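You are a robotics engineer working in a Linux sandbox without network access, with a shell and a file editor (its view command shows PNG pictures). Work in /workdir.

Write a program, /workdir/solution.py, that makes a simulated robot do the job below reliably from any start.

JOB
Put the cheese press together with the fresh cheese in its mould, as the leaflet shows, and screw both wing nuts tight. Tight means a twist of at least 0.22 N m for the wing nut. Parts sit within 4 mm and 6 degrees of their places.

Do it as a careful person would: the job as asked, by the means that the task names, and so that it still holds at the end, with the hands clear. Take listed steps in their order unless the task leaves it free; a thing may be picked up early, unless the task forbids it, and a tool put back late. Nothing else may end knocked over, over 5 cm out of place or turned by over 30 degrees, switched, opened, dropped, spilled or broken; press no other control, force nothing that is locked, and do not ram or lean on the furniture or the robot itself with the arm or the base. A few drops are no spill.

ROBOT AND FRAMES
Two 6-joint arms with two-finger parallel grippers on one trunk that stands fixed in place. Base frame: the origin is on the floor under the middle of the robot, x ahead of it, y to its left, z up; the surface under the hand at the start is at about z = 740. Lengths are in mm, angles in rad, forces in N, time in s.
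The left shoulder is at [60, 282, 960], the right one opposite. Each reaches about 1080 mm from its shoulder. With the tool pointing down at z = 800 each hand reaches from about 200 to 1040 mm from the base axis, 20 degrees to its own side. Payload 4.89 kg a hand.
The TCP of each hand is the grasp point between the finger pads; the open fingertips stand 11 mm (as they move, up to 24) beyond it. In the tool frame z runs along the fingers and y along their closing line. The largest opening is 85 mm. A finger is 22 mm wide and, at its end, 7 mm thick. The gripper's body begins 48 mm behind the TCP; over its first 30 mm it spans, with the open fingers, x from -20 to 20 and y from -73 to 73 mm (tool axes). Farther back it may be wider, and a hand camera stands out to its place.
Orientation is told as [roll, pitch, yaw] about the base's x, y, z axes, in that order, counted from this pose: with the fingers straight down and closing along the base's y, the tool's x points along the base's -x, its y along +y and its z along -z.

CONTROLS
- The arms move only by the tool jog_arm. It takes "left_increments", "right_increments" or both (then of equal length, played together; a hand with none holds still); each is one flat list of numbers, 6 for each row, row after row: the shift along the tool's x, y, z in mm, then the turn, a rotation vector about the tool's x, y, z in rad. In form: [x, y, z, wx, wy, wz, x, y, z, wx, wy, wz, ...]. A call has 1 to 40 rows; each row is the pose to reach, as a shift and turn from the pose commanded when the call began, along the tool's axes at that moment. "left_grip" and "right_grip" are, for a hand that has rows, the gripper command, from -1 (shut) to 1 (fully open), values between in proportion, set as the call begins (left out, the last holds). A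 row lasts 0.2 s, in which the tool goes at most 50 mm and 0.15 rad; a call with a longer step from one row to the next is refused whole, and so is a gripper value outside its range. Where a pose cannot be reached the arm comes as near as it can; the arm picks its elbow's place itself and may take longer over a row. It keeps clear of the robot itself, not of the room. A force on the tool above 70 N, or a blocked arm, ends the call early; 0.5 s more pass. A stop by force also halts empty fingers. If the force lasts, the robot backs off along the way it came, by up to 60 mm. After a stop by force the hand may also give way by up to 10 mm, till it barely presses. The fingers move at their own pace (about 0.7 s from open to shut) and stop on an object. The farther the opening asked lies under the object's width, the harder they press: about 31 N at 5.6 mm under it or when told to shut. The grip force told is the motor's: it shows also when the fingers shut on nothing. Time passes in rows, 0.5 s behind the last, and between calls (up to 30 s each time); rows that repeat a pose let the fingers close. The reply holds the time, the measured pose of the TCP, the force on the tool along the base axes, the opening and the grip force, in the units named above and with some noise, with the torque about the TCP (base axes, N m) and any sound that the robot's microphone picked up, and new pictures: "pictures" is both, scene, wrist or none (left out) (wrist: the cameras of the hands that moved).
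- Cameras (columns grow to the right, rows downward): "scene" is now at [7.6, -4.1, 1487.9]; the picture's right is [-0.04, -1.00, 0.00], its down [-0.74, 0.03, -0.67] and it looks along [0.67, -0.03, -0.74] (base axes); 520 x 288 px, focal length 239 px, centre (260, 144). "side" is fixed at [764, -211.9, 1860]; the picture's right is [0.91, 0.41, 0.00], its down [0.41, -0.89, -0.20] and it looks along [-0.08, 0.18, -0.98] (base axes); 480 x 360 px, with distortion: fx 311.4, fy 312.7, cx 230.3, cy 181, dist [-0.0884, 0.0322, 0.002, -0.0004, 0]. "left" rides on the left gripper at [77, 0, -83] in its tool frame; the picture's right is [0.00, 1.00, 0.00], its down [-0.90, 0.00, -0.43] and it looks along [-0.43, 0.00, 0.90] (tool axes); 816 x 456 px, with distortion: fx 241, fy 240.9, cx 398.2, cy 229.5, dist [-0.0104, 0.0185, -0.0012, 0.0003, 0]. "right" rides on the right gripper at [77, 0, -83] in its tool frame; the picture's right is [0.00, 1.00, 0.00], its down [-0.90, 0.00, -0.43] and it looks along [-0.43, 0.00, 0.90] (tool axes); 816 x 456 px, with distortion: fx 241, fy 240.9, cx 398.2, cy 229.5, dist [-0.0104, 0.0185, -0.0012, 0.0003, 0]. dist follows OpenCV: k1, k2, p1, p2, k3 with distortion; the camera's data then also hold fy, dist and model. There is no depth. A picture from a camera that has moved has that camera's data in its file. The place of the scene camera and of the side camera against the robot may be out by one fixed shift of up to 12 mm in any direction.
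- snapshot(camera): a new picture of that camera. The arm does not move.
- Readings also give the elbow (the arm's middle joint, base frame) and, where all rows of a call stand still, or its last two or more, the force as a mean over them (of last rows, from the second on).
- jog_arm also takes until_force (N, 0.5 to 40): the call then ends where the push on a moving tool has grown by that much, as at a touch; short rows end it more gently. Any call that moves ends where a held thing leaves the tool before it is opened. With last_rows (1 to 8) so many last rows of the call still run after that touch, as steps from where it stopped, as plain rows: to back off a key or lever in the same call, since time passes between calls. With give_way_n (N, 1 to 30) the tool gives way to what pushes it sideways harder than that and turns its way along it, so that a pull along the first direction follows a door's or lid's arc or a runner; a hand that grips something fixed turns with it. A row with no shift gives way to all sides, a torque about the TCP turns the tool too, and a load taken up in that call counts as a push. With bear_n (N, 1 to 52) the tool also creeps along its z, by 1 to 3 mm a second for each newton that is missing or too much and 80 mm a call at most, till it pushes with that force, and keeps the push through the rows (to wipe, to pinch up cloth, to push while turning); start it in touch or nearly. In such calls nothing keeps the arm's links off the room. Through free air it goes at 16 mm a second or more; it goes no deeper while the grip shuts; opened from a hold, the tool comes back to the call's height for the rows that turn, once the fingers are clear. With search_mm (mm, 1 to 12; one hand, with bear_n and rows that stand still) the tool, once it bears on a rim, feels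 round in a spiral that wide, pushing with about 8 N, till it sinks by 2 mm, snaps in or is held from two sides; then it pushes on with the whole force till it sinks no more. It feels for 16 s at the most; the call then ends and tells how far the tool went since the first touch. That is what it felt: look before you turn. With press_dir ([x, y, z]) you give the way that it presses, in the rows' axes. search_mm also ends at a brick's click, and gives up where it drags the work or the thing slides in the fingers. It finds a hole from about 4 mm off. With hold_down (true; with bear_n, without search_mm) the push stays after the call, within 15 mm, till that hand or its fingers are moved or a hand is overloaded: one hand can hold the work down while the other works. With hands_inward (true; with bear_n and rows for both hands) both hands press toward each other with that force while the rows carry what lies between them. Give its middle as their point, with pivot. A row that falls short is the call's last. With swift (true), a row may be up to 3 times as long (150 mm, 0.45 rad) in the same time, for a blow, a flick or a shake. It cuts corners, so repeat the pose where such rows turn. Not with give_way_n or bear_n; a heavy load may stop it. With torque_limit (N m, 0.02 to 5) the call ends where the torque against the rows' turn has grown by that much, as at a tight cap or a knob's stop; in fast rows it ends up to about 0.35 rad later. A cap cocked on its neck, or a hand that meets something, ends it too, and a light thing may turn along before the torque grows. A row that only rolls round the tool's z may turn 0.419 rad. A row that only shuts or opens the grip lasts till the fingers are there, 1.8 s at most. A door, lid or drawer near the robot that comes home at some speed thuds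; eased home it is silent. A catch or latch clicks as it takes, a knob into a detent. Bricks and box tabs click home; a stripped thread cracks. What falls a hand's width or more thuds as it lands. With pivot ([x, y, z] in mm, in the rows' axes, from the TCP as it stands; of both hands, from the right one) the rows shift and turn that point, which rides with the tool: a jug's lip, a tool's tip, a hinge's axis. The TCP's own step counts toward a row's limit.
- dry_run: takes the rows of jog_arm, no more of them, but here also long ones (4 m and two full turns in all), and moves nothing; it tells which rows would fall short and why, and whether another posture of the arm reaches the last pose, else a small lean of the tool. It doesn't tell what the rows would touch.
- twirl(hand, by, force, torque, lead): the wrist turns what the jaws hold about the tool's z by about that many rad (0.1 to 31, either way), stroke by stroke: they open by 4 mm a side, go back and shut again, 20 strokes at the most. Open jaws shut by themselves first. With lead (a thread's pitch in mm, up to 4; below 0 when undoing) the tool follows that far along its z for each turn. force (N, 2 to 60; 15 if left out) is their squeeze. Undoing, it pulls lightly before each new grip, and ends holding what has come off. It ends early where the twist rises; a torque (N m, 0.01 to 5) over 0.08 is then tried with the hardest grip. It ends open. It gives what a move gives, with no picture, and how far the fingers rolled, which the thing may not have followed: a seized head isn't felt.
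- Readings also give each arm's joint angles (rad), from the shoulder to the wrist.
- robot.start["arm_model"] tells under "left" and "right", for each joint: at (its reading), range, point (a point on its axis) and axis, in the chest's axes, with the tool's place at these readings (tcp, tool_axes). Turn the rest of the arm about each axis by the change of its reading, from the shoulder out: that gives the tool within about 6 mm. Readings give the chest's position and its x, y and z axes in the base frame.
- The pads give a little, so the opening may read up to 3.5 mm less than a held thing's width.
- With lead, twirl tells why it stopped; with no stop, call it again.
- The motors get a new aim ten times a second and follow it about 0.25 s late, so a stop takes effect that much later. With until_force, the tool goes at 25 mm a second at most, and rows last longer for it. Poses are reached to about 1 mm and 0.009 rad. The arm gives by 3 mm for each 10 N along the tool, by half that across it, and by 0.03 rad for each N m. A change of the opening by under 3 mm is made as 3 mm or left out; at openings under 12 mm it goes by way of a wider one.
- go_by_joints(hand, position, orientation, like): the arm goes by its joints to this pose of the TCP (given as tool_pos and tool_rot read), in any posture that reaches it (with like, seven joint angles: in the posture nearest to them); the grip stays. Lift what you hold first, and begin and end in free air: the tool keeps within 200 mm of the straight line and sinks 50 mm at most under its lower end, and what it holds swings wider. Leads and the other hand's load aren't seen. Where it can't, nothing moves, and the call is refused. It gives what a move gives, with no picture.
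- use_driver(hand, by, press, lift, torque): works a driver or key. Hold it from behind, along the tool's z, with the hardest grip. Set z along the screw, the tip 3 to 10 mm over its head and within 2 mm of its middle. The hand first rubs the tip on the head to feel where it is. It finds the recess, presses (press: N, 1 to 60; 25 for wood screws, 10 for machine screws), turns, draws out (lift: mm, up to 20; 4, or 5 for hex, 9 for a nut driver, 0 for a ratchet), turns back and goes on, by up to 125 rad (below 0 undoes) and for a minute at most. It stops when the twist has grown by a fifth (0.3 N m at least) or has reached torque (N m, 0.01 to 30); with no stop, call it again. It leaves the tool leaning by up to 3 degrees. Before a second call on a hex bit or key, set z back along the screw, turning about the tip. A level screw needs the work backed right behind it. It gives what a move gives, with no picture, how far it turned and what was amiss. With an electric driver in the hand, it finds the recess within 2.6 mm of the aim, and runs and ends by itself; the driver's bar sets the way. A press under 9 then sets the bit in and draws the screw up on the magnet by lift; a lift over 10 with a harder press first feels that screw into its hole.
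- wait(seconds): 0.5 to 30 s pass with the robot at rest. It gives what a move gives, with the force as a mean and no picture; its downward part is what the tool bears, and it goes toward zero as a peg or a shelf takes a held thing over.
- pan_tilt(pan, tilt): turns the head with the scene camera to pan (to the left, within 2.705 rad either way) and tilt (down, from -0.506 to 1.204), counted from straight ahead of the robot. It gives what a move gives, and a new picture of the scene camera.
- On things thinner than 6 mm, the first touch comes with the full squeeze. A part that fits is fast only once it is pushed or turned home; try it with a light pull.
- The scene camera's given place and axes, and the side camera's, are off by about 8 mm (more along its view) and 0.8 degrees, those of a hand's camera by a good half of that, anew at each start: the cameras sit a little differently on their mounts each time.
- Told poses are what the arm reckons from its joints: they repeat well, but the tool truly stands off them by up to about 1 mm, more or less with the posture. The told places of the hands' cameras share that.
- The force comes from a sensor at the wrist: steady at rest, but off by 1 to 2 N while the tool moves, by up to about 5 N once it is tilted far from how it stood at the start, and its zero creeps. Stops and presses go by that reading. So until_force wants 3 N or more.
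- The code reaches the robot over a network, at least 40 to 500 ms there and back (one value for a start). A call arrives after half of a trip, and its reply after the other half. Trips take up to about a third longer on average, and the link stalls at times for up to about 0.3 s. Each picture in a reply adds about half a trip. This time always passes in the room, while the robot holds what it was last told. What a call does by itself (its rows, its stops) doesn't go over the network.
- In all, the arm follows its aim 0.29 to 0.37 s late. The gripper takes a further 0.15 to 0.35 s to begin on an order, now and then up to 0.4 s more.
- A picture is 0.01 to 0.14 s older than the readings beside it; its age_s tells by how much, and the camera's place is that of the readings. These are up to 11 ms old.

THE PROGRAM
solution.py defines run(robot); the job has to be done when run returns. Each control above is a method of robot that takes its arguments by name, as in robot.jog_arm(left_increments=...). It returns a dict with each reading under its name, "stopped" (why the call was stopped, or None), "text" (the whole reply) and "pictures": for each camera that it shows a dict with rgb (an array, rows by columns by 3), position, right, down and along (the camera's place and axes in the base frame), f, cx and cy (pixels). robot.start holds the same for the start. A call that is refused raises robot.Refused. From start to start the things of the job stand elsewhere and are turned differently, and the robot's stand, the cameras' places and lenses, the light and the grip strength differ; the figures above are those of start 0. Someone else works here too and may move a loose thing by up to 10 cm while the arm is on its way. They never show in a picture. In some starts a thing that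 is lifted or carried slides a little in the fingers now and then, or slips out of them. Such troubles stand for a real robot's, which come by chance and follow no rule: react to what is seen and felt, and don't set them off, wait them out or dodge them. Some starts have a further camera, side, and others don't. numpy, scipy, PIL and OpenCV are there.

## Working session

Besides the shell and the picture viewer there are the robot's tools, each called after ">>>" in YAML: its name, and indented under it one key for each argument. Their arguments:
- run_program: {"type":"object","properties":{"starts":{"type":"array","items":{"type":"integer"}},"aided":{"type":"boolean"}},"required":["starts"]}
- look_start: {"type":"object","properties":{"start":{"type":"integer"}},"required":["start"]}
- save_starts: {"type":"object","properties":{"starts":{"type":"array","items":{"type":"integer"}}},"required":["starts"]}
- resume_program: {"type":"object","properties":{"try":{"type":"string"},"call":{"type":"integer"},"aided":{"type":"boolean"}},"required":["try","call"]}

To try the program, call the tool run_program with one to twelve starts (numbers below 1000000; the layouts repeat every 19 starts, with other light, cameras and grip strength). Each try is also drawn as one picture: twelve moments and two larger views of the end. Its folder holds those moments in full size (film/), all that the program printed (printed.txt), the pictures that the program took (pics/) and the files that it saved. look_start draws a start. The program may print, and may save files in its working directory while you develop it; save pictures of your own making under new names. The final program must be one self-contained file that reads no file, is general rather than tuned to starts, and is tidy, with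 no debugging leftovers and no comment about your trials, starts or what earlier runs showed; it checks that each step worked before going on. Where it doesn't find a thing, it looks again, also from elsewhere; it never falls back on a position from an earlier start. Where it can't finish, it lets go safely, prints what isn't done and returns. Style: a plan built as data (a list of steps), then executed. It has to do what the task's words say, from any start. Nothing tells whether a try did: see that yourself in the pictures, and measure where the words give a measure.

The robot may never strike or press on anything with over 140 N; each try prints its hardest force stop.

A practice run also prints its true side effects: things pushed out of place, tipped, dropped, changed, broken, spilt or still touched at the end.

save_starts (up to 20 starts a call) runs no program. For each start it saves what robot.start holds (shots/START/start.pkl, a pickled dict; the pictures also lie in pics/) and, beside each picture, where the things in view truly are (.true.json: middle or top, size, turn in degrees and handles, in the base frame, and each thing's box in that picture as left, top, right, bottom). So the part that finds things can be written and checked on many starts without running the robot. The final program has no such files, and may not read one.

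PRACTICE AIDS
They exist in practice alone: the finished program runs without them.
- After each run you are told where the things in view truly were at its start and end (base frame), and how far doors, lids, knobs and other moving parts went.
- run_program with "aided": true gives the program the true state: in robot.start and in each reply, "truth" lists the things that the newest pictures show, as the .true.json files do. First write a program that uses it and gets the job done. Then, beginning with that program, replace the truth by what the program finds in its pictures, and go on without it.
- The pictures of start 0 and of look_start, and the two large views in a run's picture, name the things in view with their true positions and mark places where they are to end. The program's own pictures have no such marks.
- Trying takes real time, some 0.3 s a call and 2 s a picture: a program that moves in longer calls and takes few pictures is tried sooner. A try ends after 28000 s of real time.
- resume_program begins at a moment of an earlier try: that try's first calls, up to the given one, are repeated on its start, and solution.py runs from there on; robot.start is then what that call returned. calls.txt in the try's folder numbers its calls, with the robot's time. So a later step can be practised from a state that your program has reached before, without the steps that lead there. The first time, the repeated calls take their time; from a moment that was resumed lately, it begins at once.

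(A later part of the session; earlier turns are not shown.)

```bash
cd /workdir && cat src/d_view.py src/d_w_fit.py
```

```text
# ---------------------------------------------------------------- pictures and cameras

def told_pose(picture):
    """The camera's pose as the robot tells it: x to the picture's right, y down, z ahead."""
    u, _, v = np.linalg.svd(np.array([picture["right"], picture["down"], picture["along"]], float).T)
    return Pose(vec(*picture["position"]), u @ v)


def plan_grid(half, cell):
    """Points of the xy plane round the origin: rows along x, columns along y."""
    xs, ys = (np.arange(-int(h / cell), int(h / cell) + 1) * cell for h in half)
    return np.stack(np.meshgrid(xs, ys, 0.0, indexing="ij"), -1)[:, :, 0]


class View:
    """A picture with the lens and the pose it was taken from."""

    def __init__(self, picture, camera=None, opening=None):
        self.rgb = np.ascontiguousarray(picture["rgb"], np.uint8)
        self.focal = vec(picture["f"], picture.get("fy", picture["f"]))
        self.centre = vec(picture["cx"], picture["cy"])
        self.dist = vec(*picture.get("dist", [0] * 5))
        self.told = told_pose(picture)
        self.picture, self.camera, self.opening = picture, camera, opening
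        self.load = None  # the thing in the fingers

    @property
    def pose(self):
        return self.told @ self.camera.correction if self.camera else self.told

    @property
    def tool(self):
        return self.told @ self.camera.mount.inv

    def in_tool_frame(self):
        """The same picture as if the tool stood at the origin."""
        view = copy.copy(self)
        view.told = self.camera.mount
        return view

    def project(self, points):
        """Pixels of points in the base frame; points that the lens can't see land far outside."""
        local = self.pose.inv(points)
        x, y = (local[..., i] / np.maximum(local[..., 2], 1) for i in (0, 1))
        k1, k2, p1, p2, k3 = self.dist
        r2 = np.minimum(x * x + y * y, 5)
        scale = 1 + r2 * (k1 + r2 * (k2 + r2 * k3))
        x, y = x * scale + 2 * p1 * x * y + p2 * (r2 + 2 * x * x), y * scale + 2 * p2 * x * y + p1 * (r2 + 2 * y * y)
        return np.where(local[..., 2:] > 1, np.stack([x, y], -1) * self.focal + self.centre, -1e4).clip(-1e4, 1e4)

    def sight_lines(self, pixels):
        """Unit rays through these pixels, in the camera's own frame."""
        matrix = np.vstack([np.c_[np.diag(self.focal), self.centre], UP])
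        flat = cv2.undistortPointsIter(np.reshape(pixels, (-1, 1, 2)).astype(float), matrix, self.dist, None, None, (3, 30, 1e-6))
        return unit(np.c_[flat[:, 0], np.ones(len(flat))])

    def balanced(self):
        return cv2.GaussianBlur((self.rgb * self.camera.gains).astype(np.float32), (0, 0), 0.6)

    @cached_property
    def hues(self):
        """For each pixel the logarithms of red to green, of blue to green, and of green."""
        r, g, b = cv2.split(np.log(self.balanced() + 4))
        return cv2.merge([r - g, b - g, g])

    @cached_property
    def slopes(self):
        """The products of the colour gradient's parts: xx, xy, yy."""
        x, y = (cv2.Scharr(self.balanced(), cv2.CV_32F, *d, scale=1 / 32) for d in ((1, 0), (0, 1)))
        return cv2.merge([(x * x).mean(2), (x * y).mean(2), (y * y).mean(2)])

    @cached_property
    def gaps_closed(self):
        """The same view with thin dark lines filled in, so that the coils of a spring make one shape."""
        view = View(self.picture, self.camera, self.opening)
        view.rgb = cv2.morphologyEx(self.rgb, cv2.MORPH_CLOSE, cv2.getStructuringElement(cv2.MORPH_ELLIPSE, (5, 5)))
        return view

    @cached_property
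    def unhidden(self):
        return self.open_area()

    def fill(self, mask, points, value):
        """Paints the outline round these points into the mask."""
        points = points[self.pose.inv(points)[:, 2] > 10]
        if len(points) > 2:
            hull = cv2.convexHull(self.project(points).astype(np.float32))
            cv2.fillConvexPoly(mask, np.round(hull * 8).astype(np.int32), value, shift=3)

    def open_area(self, border=2):
        """A mask of the pixels that the hand itself does not cover."""
        mask = np.ones(self.rgb.shape[:2], np.uint8)
        if self.camera:
            for corners in hand_outlines(self.opening):
                self.fill(mask, self.tool(corners), 0)
        return cv2.erode(mask, np.ones((2 * border + 1,) * 2, np.uint8), borderValue=0)

    def plan_view(self, image, frame, half, cell):
        """The image as seen from above on the xy plane of `frame`: rows along x, columns along y."""
        return cv2.remap(image, self.project(frame(plan_grid(half, cell))).astype(np.float32), None, cv2.INTER_LINEAR)


def hand_outlines(opening):
    """The corners of convex pieces that cover the gripper as its camera sees it, in the tool frame."""
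    tip, pad = fingertip(opening), opening / 2
    pieces = [(11, [(pad, tip), (pad + 7, tip), (pad + 13, tip - 38), (pad, tip - 38)]),
              (14, [(pad, tip - 38), (pad + 13, tip - 38), (pad + 32, tip - 47), (pad + 32, tip - 57), (pad, tip - 51)]),
              (20, [(pad + 1, tip - 40), (pad + 14, tip - 41), (30, -75), (5, -75)]),
              (14, [(pad + 32, tip - 49), (72, -85), (45, -85), (pad + 16, tip - 52)])]
    fingers = [np.array([(x, y * side, z) for x in (-half, half) for y, z in outline])
               for half, outline in pieces for side in (-1, 1)]
    return fingers + [np.vstack([rectangle(20, 30, -PALM), circle(37, -72)])]


class HandCamera:
    """A hand's camera. It never sits exactly where the robot tells, so its true place is worked out from its pictures."""

    def __init__(self, picture, tool):
        self.mount = tool.inv @ told_pose(picture)
        self.correction = Pose(vec(0, 0, 0))
        self.gains = np.ones(3)

    def view(self, picture, opening):
        return View(picture, self, opening)

    def balance(self, views, table):
        """Sets the colour gains that give the mat and its frame their known colours."""
        above = np.array([view.plan_view(view.rgb, table, TABLE_HALF, 5.0) for view in views], float)
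        inner = np.zeros(above.shape[1:3], bool)
        inner[7:-7, 7:-7] = True
        red, blue = above[..., 0], above[..., 2]
        mat, frame = above[inner & (blue > 1.2 * red) & (blue > 35)], above[~inner & (red > 1.7 * blue)]
        self.gains = (MAT_COLOUR + FRAME_COLOUR) / (np.median(mat, 0) + np.median(frame, 0))

    def calibrate(self, views):
        """Shifts and turns the camera on its mount till the sight lines to the same spots in different views meet."""
        sift = cv2.SIFT_create(nfeatures=1500, contrastThreshold=0.012, enable_precise_upscale=True)
        spots = []
        for view in views:
            keys, looks = sift.detectAndCompute(cv2.cvtColor(view.rgb, cv2.COLOR_RGB2GRAY), view.open_area(22))
            spots.append((view.sight_lines([key.pt for key in keys]), looks))
        pairs = []
        for i, j in itertools.combinations(range(len(views)), 2):
            for best, second in cv2.BFMatcher().knnMatch(spots[i][1], spots[j][1], k=2):
                if best.distance < 0.72 * second.distance:
                    pairs.append((i, j, *spots[i][0][best.queryIdx], *spots[j][0][best.trainIdx]))
        pairs = np.reshape(pairs, (-1, 8))
        places, axes = np.array([v.told.p for v in views]), np.array([v.told.R for v in views])

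        def misses(x, pairs):
            i, j = pairs[:, :2].astype(int).T
            eyes, turned = places + axes @ x[:3], axes @ turn(x[3:] / 1000)
            a, b = np.einsum("nij,nj->ni", turned[i], pairs[:, 2:5]), np.einsum("nij,nj->ni", turned[j], pairs[:, 5:])
            between, normal = eyes[j] - eyes[i], np.cross(a, b)
            size = np.linalg.norm(normal, axis=1) + 1e-9
            ranges = np.array([(np.cross(between, ray) * normal).sum(1) / size ** 2 for ray in (b, a)])
            return (normal * between).sum(1) / size / np.hypot(*ranges) * views[0].focal[0], ranges.min(0)

        x = np.zeros(6)
        for limit, scale in ((14, 3), (4, 0.8), (1.5, 0.3)):
            miss, distance = misses(x, pairs)
            good = pairs[(np.abs(miss) < limit) & (distance > 70) & (distance < 1500)]
            if len(good) < 100:
                return False
            x = least_squares(lambda x: np.r_[misses(x, good)[0], x / 50], x, loss="cauchy", f_scale=scale).x
        self.correction = Pose(x[:3], turn(x[3:] / 1000))
        return True


def find_table(views):
    """Roughly where the middle of the blue mat lies, from its border with the wooden frame; None if not in view."""
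    cell, half = 5.0, (480, 850)
    x, y, _ = np.moveaxis(plan_grid(TABLE_HALF, cell), -1, 0)
    outside = np.maximum(np.abs(x) - MAT_HALF[0], np.abs(y) - MAT_HALF[1])
    mat, frame = (-20 < outside) & (outside < 0), (0 < outside) & (outside < 20)
    border = (mat / mat.sum() - frame / frame.sum()).astype(np.float32)
    blueness = [np.log((v.rgb[..., 2] + 8.0) / (v.rgb[..., 0] + 8.0)).clip(-0.8, 0.6).astype(np.float32) for v in views]
    best = (0.2, None)
    for yaw in np.radians(np.arange(-15, 15.5)):
        guess = flat_pose(650, -50, TABLE_Z, yaw)
        above = sum(view.plan_view(image, guess, half, cell) for view, image in zip(views, blueness))
        _, score, _, (j, i) = cv2.minMaxLoc(cv2.matchTemplate(above, border, cv2.TM_CCORR))
        if score > best[0]:
            best = (score, guess @ Pose(vec(i * cell - half[0] - x[0, 0], j * cell - half[1] - y[0, 0], 0)))
    return best[1]


# ---------------------------------------------------------------- fitting a part's shape to pictures

def sample(image, pixels):
    """The image's values at these pixels; 0 outside it."""
    flat = np.asarray(pixels, np.float32).reshape(-1, 2)
    padded = np.resize(flat, (len(flat) // 1000 + 1, 1000, 2))
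    values = cv2.remap(image, padded, None, cv2.INTER_LINEAR).reshape(-1, *image.shape[2:])
    return values[:len(flat)].reshape(*pixels.shape[:-1], *image.shape[2:])


def likeness(kind, hues):
    """From 0 to 1: how well these hues (see View.hues) suit the kind's colour."""
    red, blue, red_spread, blue_spread, darkest, brightest = kind.colour
    light = np.minimum(hues[..., 2] - darkest, brightest - hues[..., 2])
    off = ((hues[..., 0] - red) / red_spread) ** 2 + ((hues[..., 1] - blue) / blue_spread) ** 2
    return (1 / (1 + off * off) * (light / 0.25 + 1).clip(0, 1)).astype(np.float32)


class Outline:
    """Points along the edges of a thing that a view should show, with the way across each edge in the picture."""

    def __init__(self, thing, view, others=(), spacing=2.5):
        kind, pose = thing.kind, thing.pose
        self.view, self.image, eye = view, view.gaps_closed if kind is SPRING else view, pose.inv(view.pose.p)
        edges = [(m, np.roll(m, -1, 0), np.zeros(len(m))) for m in kind.marks if eye[2] > m[0, 2]]
        for solid in kind.solids:
            a, b = (((eye - solid.starts) * face).sum(1) > 0 for face in (solid.face_a, solid.face_b))
            shown = (a != b) | (a & solid.sharp)
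            outward = np.sign(np.cross(solid.starts - eye, solid.ends - eye) @ (eye - solid.corners.mean(0)))
            edges.append((solid.starts[shown], solid.ends[shown], (outward * (a != b))[shown]))
        starts, ends, outward = (np.concatenate(column) for column in zip(*edges))
        lengths = np.linalg.norm(np.cross(unit(starts - eye), unit(ends - eye)), axis=1) * view.focal[0] + 1e-6
        along = np.interp(np.arange(spacing / 2, lengths.sum(), spacing), np.r_[0, lengths.cumsum()], np.arange(len(lengths) + 1))
        edge = along.astype(int)
        points = starts[edge] + (ends - starts)[edge] * (along - edge)[:, None]
        shown = ~np.any([solid.hides(points, eye) for solid in kind.solids], 0)
        self.expected = int(shown.sum())
        pixels = view.project(pose(points))
        shown &= sample(view.unhidden, pixels) > 0
        for other in (*others, view.load):
            if other and other.may_hide(thing, view.pose.p):
                shown[shown] = ~other.kind.hides(other.pose.inv(pose(points[shown])), other.pose.inv(view.pose.p))
        edge, self.points, self.pixels = edge[shown], pose(points[shown]), pixels[shown]
        way = unit(view.project(self.points + unit(ends - starts)[edge] @ pose.R.T) - self.pixels)
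        self.rim = outward[edge] != 0
        self.across = way[:, ::-1] * (1, -1) * np.where(outward[edge] < 0, 1, -1)[:, None]

    def shifts(self, frame):
        """How far the pixels move for each mm along and each rad about the frame's axes: (points, 2, 6)."""
        steps = [axis for axis in frame.R.T] + [np.cross(axis, self.points - frame.p) for axis in frame.R.T]
        return np.stack([(self.view.project(self.points + 0.01 * step) - self.pixels) * 100 for step in steps], -1)

    def contrast(self, pixels):
        """The colour gradient across the edges, and along them, at pixels of shape (..., points, 2)."""
        xx, xy, yy = np.moveaxis(sample(self.image.slopes, pixels), -1, 0)
        x, y = self.across.T
        across = (x * x * xx + 2 * x * y * xy + y * y * yy).clip(0)
        return np.sqrt(across), np.sqrt((xx + yy - across).clip(0))

    def evidence(self, kind, pixels):
        """For each point how much it looks like an edge, and how well the colours inside and outside of it suit."""
        across, along = self.contrast(pixels)
        inside, outside = (likeness(kind, sample(self.image.hues, pixels + self.across * d)) for d in (-2.0, 2.5))
        return (across - along) / (across + along + 3), np.where(self.rim, inside, 0), np.where(self.rim, outside, 0)


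def nudged(pose, frame, step):
    """The pose after a shift along and a turn about the frame's axes."""
    return frame @ Pose(step[:3], turn(step[3:])) @ frame.inv @ pose


def outlines(thing, views, others, spacing=2.5):
    found = (Outline(thing, view, others, spacing) for view in views)
    return [outline for outline in found if len(outline.points) >= max(8, 0.2 * outline.expected)]


def search(thing, views, reach, axes=np.eye(3), others=()):
    """The thing at the best of a grid of poses, out to `reach` (3 shifts along and 3 turns about the axes)."""
    frame = Pose(thing.centre, axes)
    lines = outlines(thing, views, others, max(3.0, min(thing.kind.half) / 5))
    if not lines:
        return thing
    shifts = [line.shifts(frame) for line in lines]
    pixels_moved = np.sqrt((np.concatenate(shifts) ** 2).sum(1).mean(0)) * reach
    cell = max(1.3, (np.prod(2 * pixels_moved[pixels_moved > 1]) / 1500) ** (1 / max(1, (pixels_moved > 1).sum())))
    grid = np.array(list(itertools.product(*(np.linspace(-r, r, 2 * int(n) + 1) if n >= 1 else [0.0]
                                             for r, n in zip(reach, pixels_moved / cell + 0.5)))))
    score = 0
    for line, shift in zip(lines, shifts):
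        edge, inside, outside = line.evidence(thing.kind, line.pixels + np.einsum("pij,gj->gpi", shift, grid))
        score += (edge + 0.5 * (inside - outside)).sum(1)
    return replace(thing, pose=nudged(thing.pose, frame, grid[np.argmax(score)]))


def refine(thing, views, doubt, axes=np.eye(3), others=(), prior=None):
    """The thing with its edges drawn onto those of the pictures; `doubt` is how far off its prior pose may be."""
    free, prior = np.flatnonzero(doubt), prior or thing.pose
    for width in (3.0, 2.0, 1.5, 1.5):
        frame = Pose(thing.centre, axes)
        rows, misses, weights = [], [], []
        for line in outlines(thing, views, others):
            offsets = np.arange(-width - 0.5, width + 0.51, 0.5)
            strength = line.contrast(line.pixels + offsets[:, None, None] * line.across)[0]
            peaks = (strength[1:-1] >= strength[:-2]) & (strength[1:-1] > strength[2:])
            best = (peaks * strength[1:-1] / (1 + (offsets[1:-1, None] / width) ** 2)).argmax(0) + 1
            a, b, c = (np.take_along_axis(strength, best[None] + k, 0)[0] for k in (-1, 0, 1))
            misses.append(offsets[best] + (0.25 * (c - a) / np.maximum(2 * b - a - c, 1e-6)).clip(-0.25, 0.25))
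            weights.append(peaks.any(0) * b * b / (b * b + 25) / (1 + len(b) / 60))
            rows.append(np.einsum("pi,pij->pj", line.across, line.shifts(frame))[:, free])
        if not rows:
            break
        rows, misses, weights = (np.concatenate(x) for x in (rows, misses, weights))
        back = np.r_[prior(thing.kind.middle) - frame.p, rotvec(prior.R @ thing.pose.R.T)].reshape(2, 3) @ axes
        pull, step = np.diag(np.asarray(doubt, float)[free] ** -2), np.zeros(6)
        for _ in range(5):
            w = weights / (1 + ((misses - rows @ step[free]) / (0.35 * width)) ** 2)
            step[free] = np.linalg.solve((rows.T * w) @ rows + pull, (rows.T * w) @ misses + pull @ back.ravel()[free])
        thing = replace(thing, pose=nudged(thing.pose, frame, step))
    return thing


def match(thing, views, others=()):
    """From 0 to about 1: how well the pictures bear the thing out. None if they can't show it."""
    lines = outlines(thing, views, others)
    if not lines:
        return None
    edge, inside, outside = (np.concatenate(x) for x in zip(*(line.evidence(thing.kind, line.pixels) for line in lines)))
    rim = np.concatenate([line.rim for line in lines])
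    if rim.sum() < 5:
        return None
    in_shade = thing.kind is CHEESE and thing.fitted
    return max(0.0, edge[rim].mean()) * math.sqrt(0.5 if in_shade else max(0.0, (inside - outside / 2)[rim].mean())) / 0.7
```

```bash
cd /workdir && cat src/d_x_find.py src/e_hand.py
```

```text
# ---------------------------------------------------------------- finding things on the table

SURE = 0.42  # the least match that counts as seen


def rests(kind, fallen):
    """The ways a thing may rest (pitch, height of what is under it); with `fallen`, also those after a fall."""
    ways = [(0, 0)]
    if kind is NUT or fallen and kind in (MOULD, CHEESE, PUSHER, SPACER, SPRING, COLLAR):
        ways += [(PI / 2, 0)]
    if fallen and kind not in (BASE, BAR):
        ways += [(pitch, DECK) for pitch, _ in ways]
    if kind is CHEESE:
        ways += [(0, BOARD.height), (rad(18), 0)]
    return ways


def best_views(thing, views, others, count=4):
    """The views that show the most of the thing."""
    if len(views) <= count:
        return views
    shown = [len(Outline(thing, view, others, 4.0).points) for view in views]
    return [views[i] for i in np.argsort(shown)[::-1][:count]]


def settle(thing, views, others=(), reach=7.0, perched=False):
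    """A thing at rest, fitted to the views from a pose that is about right; and how well it then matches.

    One that may be `perched` on something is free to be higher and to lean."""
    kind, views = thing.kind, best_views(thing, views, others)
    spin = min(0.2, 1.2 * reach / kind.radius) if kind.symmetry or thing.pose.lean > 0.15 else 0
    window, doubt = vec(reach, reach, 4 * perched, 0, 0, spin), vec(reach, reach, 0, 0, 0, spin)
    if len(views) > 1:
        doubt[2:5] = (2 + 2 * perched, 0.1, 0.1) if perched or kind is CHEESE and not thing.fitted else (1, 0, 0)
    guesses, axes = [thing], np.eye(3)
    if kind is NUT and lies(thing.pose):  # it may have rolled onto either wing
        axes, doubt[3] = turn(UP * math.atan2(*thing.pose.R[1::-1, 2])), 0.2
        level = alike(kind, thing.pose)[0]
        guesses = [replace(thing, pose=level @ flat_pose(0, 0, 0, roll)) for roll in (0, 0.35, -0.35)]
    fits = [refine(search(guess, views, window, axes, others), views, doubt, axes, others) for guess in guesses]
    return max(((fit, match(fit, views, others) or 0.0) for fit in fits), key=lambda pair: pair[1])


def settle_askew(thing, views, others):
    """Like `settle`, for a thing that may lie on top of another one or lean on it."""
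    corners = np.vstack([solid.corners for solid in thing.kind.solids] + [circle(min(thing.kind.half), 0)])
    ground = thing.pose(corners)[:, 2].min()
    poses = [thing.pose.moved(UP * under) for under in (9, 17)]
    for lean, bearing in itertools.product((0.12, 0.28, 0.48), np.arange(8) * PI / 4):
        pose = nudged(thing.pose, Pose(thing.centre), np.r_[0, 0, 0, heading(bearing) * lean])
        poses.append(pose.moved(UP * (ground - pose(corners)[:, 2].min())))
    views = best_views(thing, views, others)
    fits = [settle(replace(thing, pose=pose), views, others, 11.0, perched=True) for pose in poses]
    return settle(max(fits, key=lambda pair: pair[1])[0], views, others, 3.0, perched=True)


def fit_held(thing, views, axes):
    """A thing in the fingers, fitted to the views from the pose in which it was taken; it may have slid down since."""
    spin, swing = (0.02, 0.2) if thing.kind.symmetry else (0, 0.04)
    best = refine(thing, views, vec(1.2, 0.8, 0.6, 0.02, 0.03, spin), axes)
    to_beat = 1.15 * (match(best, views) or 0) + 0.03
    for depth in np.arange(3, min(thing.kind.height, 25), 7):
        lower = replace(thing, pose=thing.pose.moved(-depth * axes[:, 2]))
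        slid = search(lower, views, vec(2, 0, 4, 0, swing, 0), axes)
        slid = refine(slid, views, vec(1.2, 0.8, 4, 0.02, swing, spin), axes, prior=lower.pose)
        quality = (match(slid, views) or 0) - 0.008 * depth
        if quality > to_beat and (slid.centre - thing.centre) @ axes[:, 2] < 1:
            best, to_beat = slid, quality
    return best


def colour_map(kind, views, table, known, frame, half, cell):
    """From -1 to 1 for each cell of a level plane: whether it has the kind's colour, where nothing known explains it."""
    total = weight = 0
    for view in views:
        ground = MAT_HALF - 2 if kind in (BASE, BAR, BOARD) else TABLE_HALF + 5
        usable = np.zeros_like(view.unhidden)
        for y in np.arange(-0.9, 1, 0.2):
            view.fill(usable, table(rectangle(ground[0], ground[1] / 10, 0) + (0, y * ground[1], 0)), 1)
        for thing in known:
            for solid in thing.kind.solids:
                view.fill(usable, thing.pose(solid.corners), 0)
        usable = cv2.erode(usable & view.unhidden, np.ones((3, 3), np.uint8)).astype(np.float32)
        seen = view.plan_view(cv2.merge([usable * (2 * likeness(kind, view.hues) - 1), usable]), frame, half, cell)
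        xs, ys = ((np.arange(n) - n // 2) * cell - eye for n, eye in zip(seen.shape[:2], frame.inv(view.pose.p)))
        nearness = (500.0 ** 2 / (xs[:, None] ** 2 + ys ** 2 + frame.inv(view.pose.p)[2] ** 2)) ** 2
        total, weight = total + seen[..., 0] * nearness, weight + seen[..., 1] * nearness
    return (total / (weight + 0.15)).astype(np.float32)


def footprint(kind, pose, cell):
    """A filter that answers to the kind's outline, seen from above, amid other colours."""
    size = int((kind.radius + kind.height / 2 + 14) / cell)
    inside = np.zeros((2 * size + 1,) * 2, np.uint8)
    for solid in kind.solids:
        cv2.fillConvexPoly(inside, cv2.convexHull(np.round(pose(solid.corners)[:, 1::-1] / cell + size).astype(np.int32)), 1)
    away = cv2.distanceTransform(1 - inside, cv2.DIST_L2, 3) * cell
    around = (away > 3) & (away < 13)
    return (inside / inside.sum() - 0.6 * around / around.sum()).astype(np.float32)


def resembles(kind, other):
    """Whether the other kind's colour might be taken for this one's."""
    return likeness(kind, vec(*other.colour[:2], np.mean(other.colour[4:]))) > 0.3


def colour_guesses(kind, views, world, rivals, count, near):
    """Things of the kind as they might lie where its colour shows, clear of the `rivals`; the likeliest first."""
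    cell = 4.0 if kind.radius > 50 else 2.0
    frame, half = world.table, TABLE_HALF + 20
    if near is not None:
        frame, half = Pose(vec(*near[:2], frame.p[2]), frame.R), vec(150, 150) + kind.radius
    spots = frame(plan_grid(half, cell) + UP * 15)
    taken = gaps(spots, 0.8 * min(kind.half), [block.at(world.table) for block in ROOM] + blocks_of(rivals), 1) < 0
    on_base = gaps(spots, 0, blocks_of(world.every(BASE)), 1) < 0
    guesses = []
    for pitch, under in rests(kind, near is not None):
        rest = kind.resting(pitch, under)
        known = [thing for thing in world.things if under != DECK or not thing.fitted or thing in rivals]
        colours = colour_map(kind, views, world.table, known, frame.moved(rest(kind.middle)), half, cell)
        period = 2 * PI if pitch else kind.symmetry
        for yaw in np.arange(0, period or 1e-3, min(0.52, 9 / kind.radius) if kind is not CHEESE else 0.79):
            pose = flat_pose(0, 0, 0, yaw) @ rest
            score = cv2.filter2D(colours, -1, footprint(kind, pose, cell), borderType=cv2.BORDER_CONSTANT)
            score[taken | (on_base != (under == DECK))] = -1
            for _ in range(count + (2 if period else 7)):
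                _, top, _, (j, i) = cv2.minMaxLoc(score)
                cv2.circle(score, (j, i), int(max(20, min(kind.half)) / cell), -1, -1)
                guesses.append((top, frame @ pose.moved(vec(i - score.shape[0] // 2, j - score.shape[1] // 2, 0) * cell)))
    return [Thing(kind, pose) for top, pose in sorted(guesses, key=lambda guess: -guess[0]) if top > 0.1]


def detect(kind, views, world, count=1, near=None):
    """Up to `count` things of the kind that the views show and the world doesn't hold yet.

    With `near`, it looks round that spot alone, for a thing that may have fallen and may lie any way on anything."""
    rivals = world.besides(*world.every(CHEESE if kind is BOARD else BOARD))
    if near is not None:
        rivals = [thing for thing in rivals if thing.kind in (kind, LEAFLET) or thing.fitted and resembles(kind, thing.kind)]
    tried = []
    for guess in colour_guesses(kind, views, world, rivals, count, near):
        alongside = sum(np.linalg.norm(guess.centre - thing.centre) < 25 for thing, _ in tried)
        if alongside < (12 if kind is CHEESE else 7) and len(tried) < 16 + 10 * count:
            tried.append(settle(guess, views, world.things, max(7.0, kind.height / 3.5)))
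    if near is not None and kind is not BASE:
        for thing, quality in tried[:1] + sorted(tried[1:], key=lambda pair: -pair[1])[:1]:
            askew, better = settle_askew(thing, views, world.things)
            tried.append((askew, 0.88 * better - 0.04))
    found = []
    for thing, quality in sorted(tried, key=lambda pair: -pair[1]):
        if quality > SURE and not any(thing.overlaps(other) for other in found + rivals):
            found.append(thing)
    return found[:count]


def fit_table(views, table):
    mat = search(Thing(MAT, table), views, vec(24, 24, 0, 0, 0, 0.03))
    return refine(mat, views, vec(20, 20, 3, 0, 0, 0.03)).pose


def find_leaflet(views, table):
    """The leaflet leans toward the back wall, somewhere over the table's right half."""
    guesses = (Thing(LEAFLET, table @ flat_pose(x, y, 0)) for x in range(-70, 91, 40) for y in (-315, -275))
    fits = [settle(search(guess, best_views(guess, views, ()), vec(22, 22, 0, 0, 0, 0.05)), views) for guess in guesses]
    return max(fits, key=lambda pair: pair[1])


# ---------------------------------------------------------------- moving a hand

BEYOND_REACH = -1000.0  # counts as the clearance of a stance that the arm can't take


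class Dropped(Trouble):
    """The held thing has left the fingers."""


class Hand:
    """One arm: moves it by stances (x, y, z, yaw, tilt), clear of all that is known, and looks through its camera."""

    MARGIN = 18.0

    def __init__(self, robot, side, world):
        self.robot, self.side, self.world = robot, side, world
        self.outward = 1 if side == "left" else -1
        self.other = None
        self.reading = robot.start
        self.aim = self.measured
        self.q = wound(side, stance_of(self.aim))
        self.opening = FULL_OPENING
        self.camera = HandCamera(robot.start["pictures"][side], self.aim)
        self.home = None     # where it waits while the other hand works
        self.thing = None    # what it holds,
        self.grip = None     # by which grip,
        self.gripped = None  # that thing's pose in the tool frame as it was taken,
        self.hold = None     # and as it was last seen
        self.glimpses = []   # the views of it since the last long move

    # readings

    def read(self, name):
        return self.reading[f"{self.side}_{name}"]

    @property
    def measured(self):
        return Pose(vec(*self.read("tool_pos")), Rotation.from_euler("xyz", self.read("tool_rot")).as_matrix() @ TOOL_DOWN)

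    @property
    def width(self):
        return self.read("gripper_width")

    def look(self):
        """A new view; it also tells how the held thing now sits in the fingers."""
        view = self.camera.view(self.robot.snapshot(camera=self.side)["pictures"][self.side], self.width)
        if self.thing:
            self.glimpses = self.glimpses[-2:] + [view.in_tool_frame()]
            level = view.tool.R.T @ turn(UP * self.q[3])
            self.hold = fit_held(Thing(self.thing.kind, self.gripped), self.glimpses, level).pose
            view.load = Thing(self.thing.kind, view.tool @ self.hold)
        return view

    # keeping clear

    def clearance(self, stances, opening=None, without=(), load=None, table=True):
        """The least gap of arm, hand and load (a thing and its hold) at each stance."""
        stances = np.atleast_2d(stances)
        joints, arm, arm_radii = arm_posture(self.side, stances)
        balls = hand_balls(self.opening if opening is None else opening)
        if load:
            carried = load[0].kind.balls()
            balls = np.vstack([balls, np.c_[load[1](carried[:, :3]), carried[:, 3]]])
        hand = np.einsum("nij,kj->nki", tool_axes(stances[:, 3], stances[:, 4]), balls[:, :3]) + stances[:, None, :3]
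        blocks = self.world.blocks(without, table) + self.other.outline()
        gap = gaps(np.concatenate([arm, hand], 1), np.r_[arm_radii, balls[:, 3]], blocks, far=2 * self.MARGIN).min(1)
        return np.where(within_reach(joints), gap, BEYOND_REACH)

    def outline(self):
        """This arm at rest, as an obstacle to the other one."""
        q = self.q if self.home is None else self.home
        _, centres, radii = arm_posture(self.side, q[None])
        balls = [*zip(centres[0, ::2], radii[::2] + 25), (tool_pose(q)(UP * -40), 85), (tool_pose(q)(UP * -130), 105)]
        return [drum(r, (c[2] - r, c[2] + r), *c[:2]) for c, r in balls]

    def find_way(self, goal, lowest):
        """A path that keeps as low as what lies under it allows, and between its ends no lower than `lowest`."""
        load = self.thing and (self.thing, self.hold)
        ends = self.clearance([self.q, goal], load=load)
        if ends[1] == BEYOND_REACH:
            raise Trouble("that place is out of reach")

        def clear(path, wanted=self.MARGIN / 2):
            steps = subdivide(path, 8, 0.05)
            away = np.linalg.norm((steps[:, None] - [self.q, goal]) * (1, 1, 1, 60, 200), axis=2)
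            needed = np.minimum(np.minimum(ends, 6) - 1.5 + (away - 25).clip(0) / 12, wanted).min(1)
            return (self.clearance(steps, load=load) >= needed).all()

        if np.linalg.norm((goal - self.q)[:2]) < 25 and clear([self.q, goal]):
            return [goal]
        chance = np.random.default_rng(0)
        for attempt in range(40):
            between = []
            for share in np.linspace(0, 1, min(2, (attempt + 7) // 8) + 2)[1:-1]:
                q = self.q + (goal - self.q) * (share + chance.uniform(-0.5, 0.5, 5)).clip(0, 1)
                between.append(vec(*(q[:2] + chance.normal(0, 30 + 3 * attempt, 2)), 0, q[3], q[4] * chance.random()))
            route = subdivide(np.array([self.q, *between, goal]) * (1, 1, 0, 1, 1), 18, 0.1)
            heights = lowest + np.arange(0, max(1160 - lowest, 60), 20.0)
            grid = route[:, None] + heights[:, None] * (0, 0, 1, 0, 0)
            free = self.clearance(grid.reshape(-1, 5), load=load).reshape(len(route), -1)
            free = free >= np.minimum(self.MARGIN, free.max(1, keepdims=True) - 1)
            floor = heights[free.argmax(1)]
            floor[[0, -1]] = np.maximum(floor[[0, -1]], (self.q[2], goal[2]))
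            apart = np.abs(np.arange(len(route))[:, None] - np.arange(len(route)))
            for profile in ((floor - 30 * (apart - 1).clip(0)).max(1), np.full(len(route), floor.max())):
                path = [self.q, *(route + profile[:, None] * (0, 0, 1, 0, 0)), goal]
                if clear(path, self.MARGIN / (2 if attempt < 8 else 4)):
                    return path[1:]
        raise Trouble("no clear way there")

    # moving

    def jog(self, poses, opening=None, **options):
        """One call of the arm through these poses; keeps count of what it has been told."""
        rows = [self.aim.inv @ pose for pose in poses]
        options[f"{self.side}_increments"] = [float(v) for row in rows for v in (*row.p, *rotvec(row.R))]
        if opening is not None:
            self.opening = float(np.clip(opening, 0, FULL_OPENING))
            options[f"{self.side}_grip"] = 2 * self.opening / FULL_OPENING - 1
        self.reading = self.robot.jog_arm(**options)
        stopped, start, now = self.reading["stopped"], self.aim, self.measured
        if stopped and "row's line" in stopped and "torque_limit" not in options:
            way = unit(poses[-1].p - start.p)
            self.aim = Pose(start.p + way * ((now.p - start.p) @ way), poses[-1].R)
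        elif stopped or {"bear_n", "give_way_n"} & set(options):
            self.aim = now
        else:
            self.aim = poses[-1]
        self.q = wound(self.side, stance_of(self.aim))
        if stopped and "left the tool" in stopped:
            raise Dropped("it has slipped out of the fingers")
        return stopped

    def move(self, *stances, step=36.0, angle=0.135, rest=0, **options):
        """Goes through the stances in straight lines. Returns why it stopped short, if it did."""
        rows = subdivide([self.q, *stances], step, angle)[1:]
        rows = np.vstack([rows] + [rows[-1:]] * rest)
        while len(rows):
            turned = np.linalg.norm(rows[:40, 3:] - self.q[3:], axis=1)
            count = int(np.argmax(np.r_[turned > 3.0, True]))
            stopped = self.jog([tool_pose(q) for q in rows[:count]], **options)
            if stopped:
                return stopped
            rows = rows[count:]
        return None

    def go(self, *stances, **options):
        """A move through free air, which has to arrive. What it falls short by is allowed for in the next one."""
        stopped = self.move(*stances, **options)
        miss = self.aim.inv @ self.measured
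        if stopped or np.linalg.norm(miss.p) > 6 or np.linalg.norm(rotvec(miss.R)) > 0.06:
            self.aim = self.measured
            self.q = wound(self.side, stance_of(self.aim))
            raise Trouble(f"the {self.side} arm did not get there ({stopped})")
        self.aim = self.aim @ Pose(miss.p / 2, turn(rotvec(miss.R) / 2))

    def roll(self, by, pace=0.39, sink=0.0, **options):
        """Turns the tool about its own axis, clockwise from above, by so much a row. Returns why it stopped short."""
        shares = np.linspace(0, 1, math.ceil(abs(by) / pace) + 1)[1:]
        return self.jog([self.aim @ Pose(UP * sink * s, turn(UP * by * s)) for s in (*shares, 1, 1)], **options)

    def travel(self, goal, lowest=TABLE_Z + 90):
        """Goes to the goal round what is in the way. A part is carried slowly, and no higher than need be."""
        lowest = min(lowest, self.q[2], goal[2]) if self.thing else lowest
        path, self.glimpses = self.find_way(wound(self.side, goal), lowest), []
        self.go(*thinned([self.q, *path]), rest=1, step=20.0 if self.thing else 36.0)

    def park(self):
        if self.home is None:
            places = np.array([(x, y * self.outward, 1130, 0, 0) for x in (360, 420) for y in range(430, 229, -50)], float)
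            self.home = places[self.clearance(places, FULL_OPENING).clip(max=30).argmax()]
        if np.abs((self.q - self.home) * (1, 1, 1, 50, 50)).max() > 4:
            self.travel(self.home)

    def set_opening(self, opening):
        self.jog([self.aim], opening)

    def close(self, grip):
        """Returns whether the fingers have met what they should."""
        self.set_opening(max(0, grip.width - grip.squeeze))
        return grip.width - grip.give < self.width < grip.width + 3

    def release(self, grip, rise):
        self.set_opening(grip.width + grip.slack)
        self.go(raised(self.q, 10), raised(self.q, rise), step=15, rest=1)

    def near(self, q):
        """The stance with its yaw counted from the present one."""
        return vec(*q[:3], self.q[3] + wrap(q[3] - self.q[3]), q[4])


def thinned(path):
    """The corners of a path, without its start and the points that lie on a straight stretch."""
    path = np.array(path)
    path = path[np.r_[True, np.abs(np.diff(path, axis=0)).max(1) > 1e-6]]
    ways = unit(np.diff(path, axis=0) * (1, 1, 1, 200, 200))
    return [*path[1:-1][(ways[:-1] * ways[1:]).sum(1) < 0.9999], path[-1]]
```

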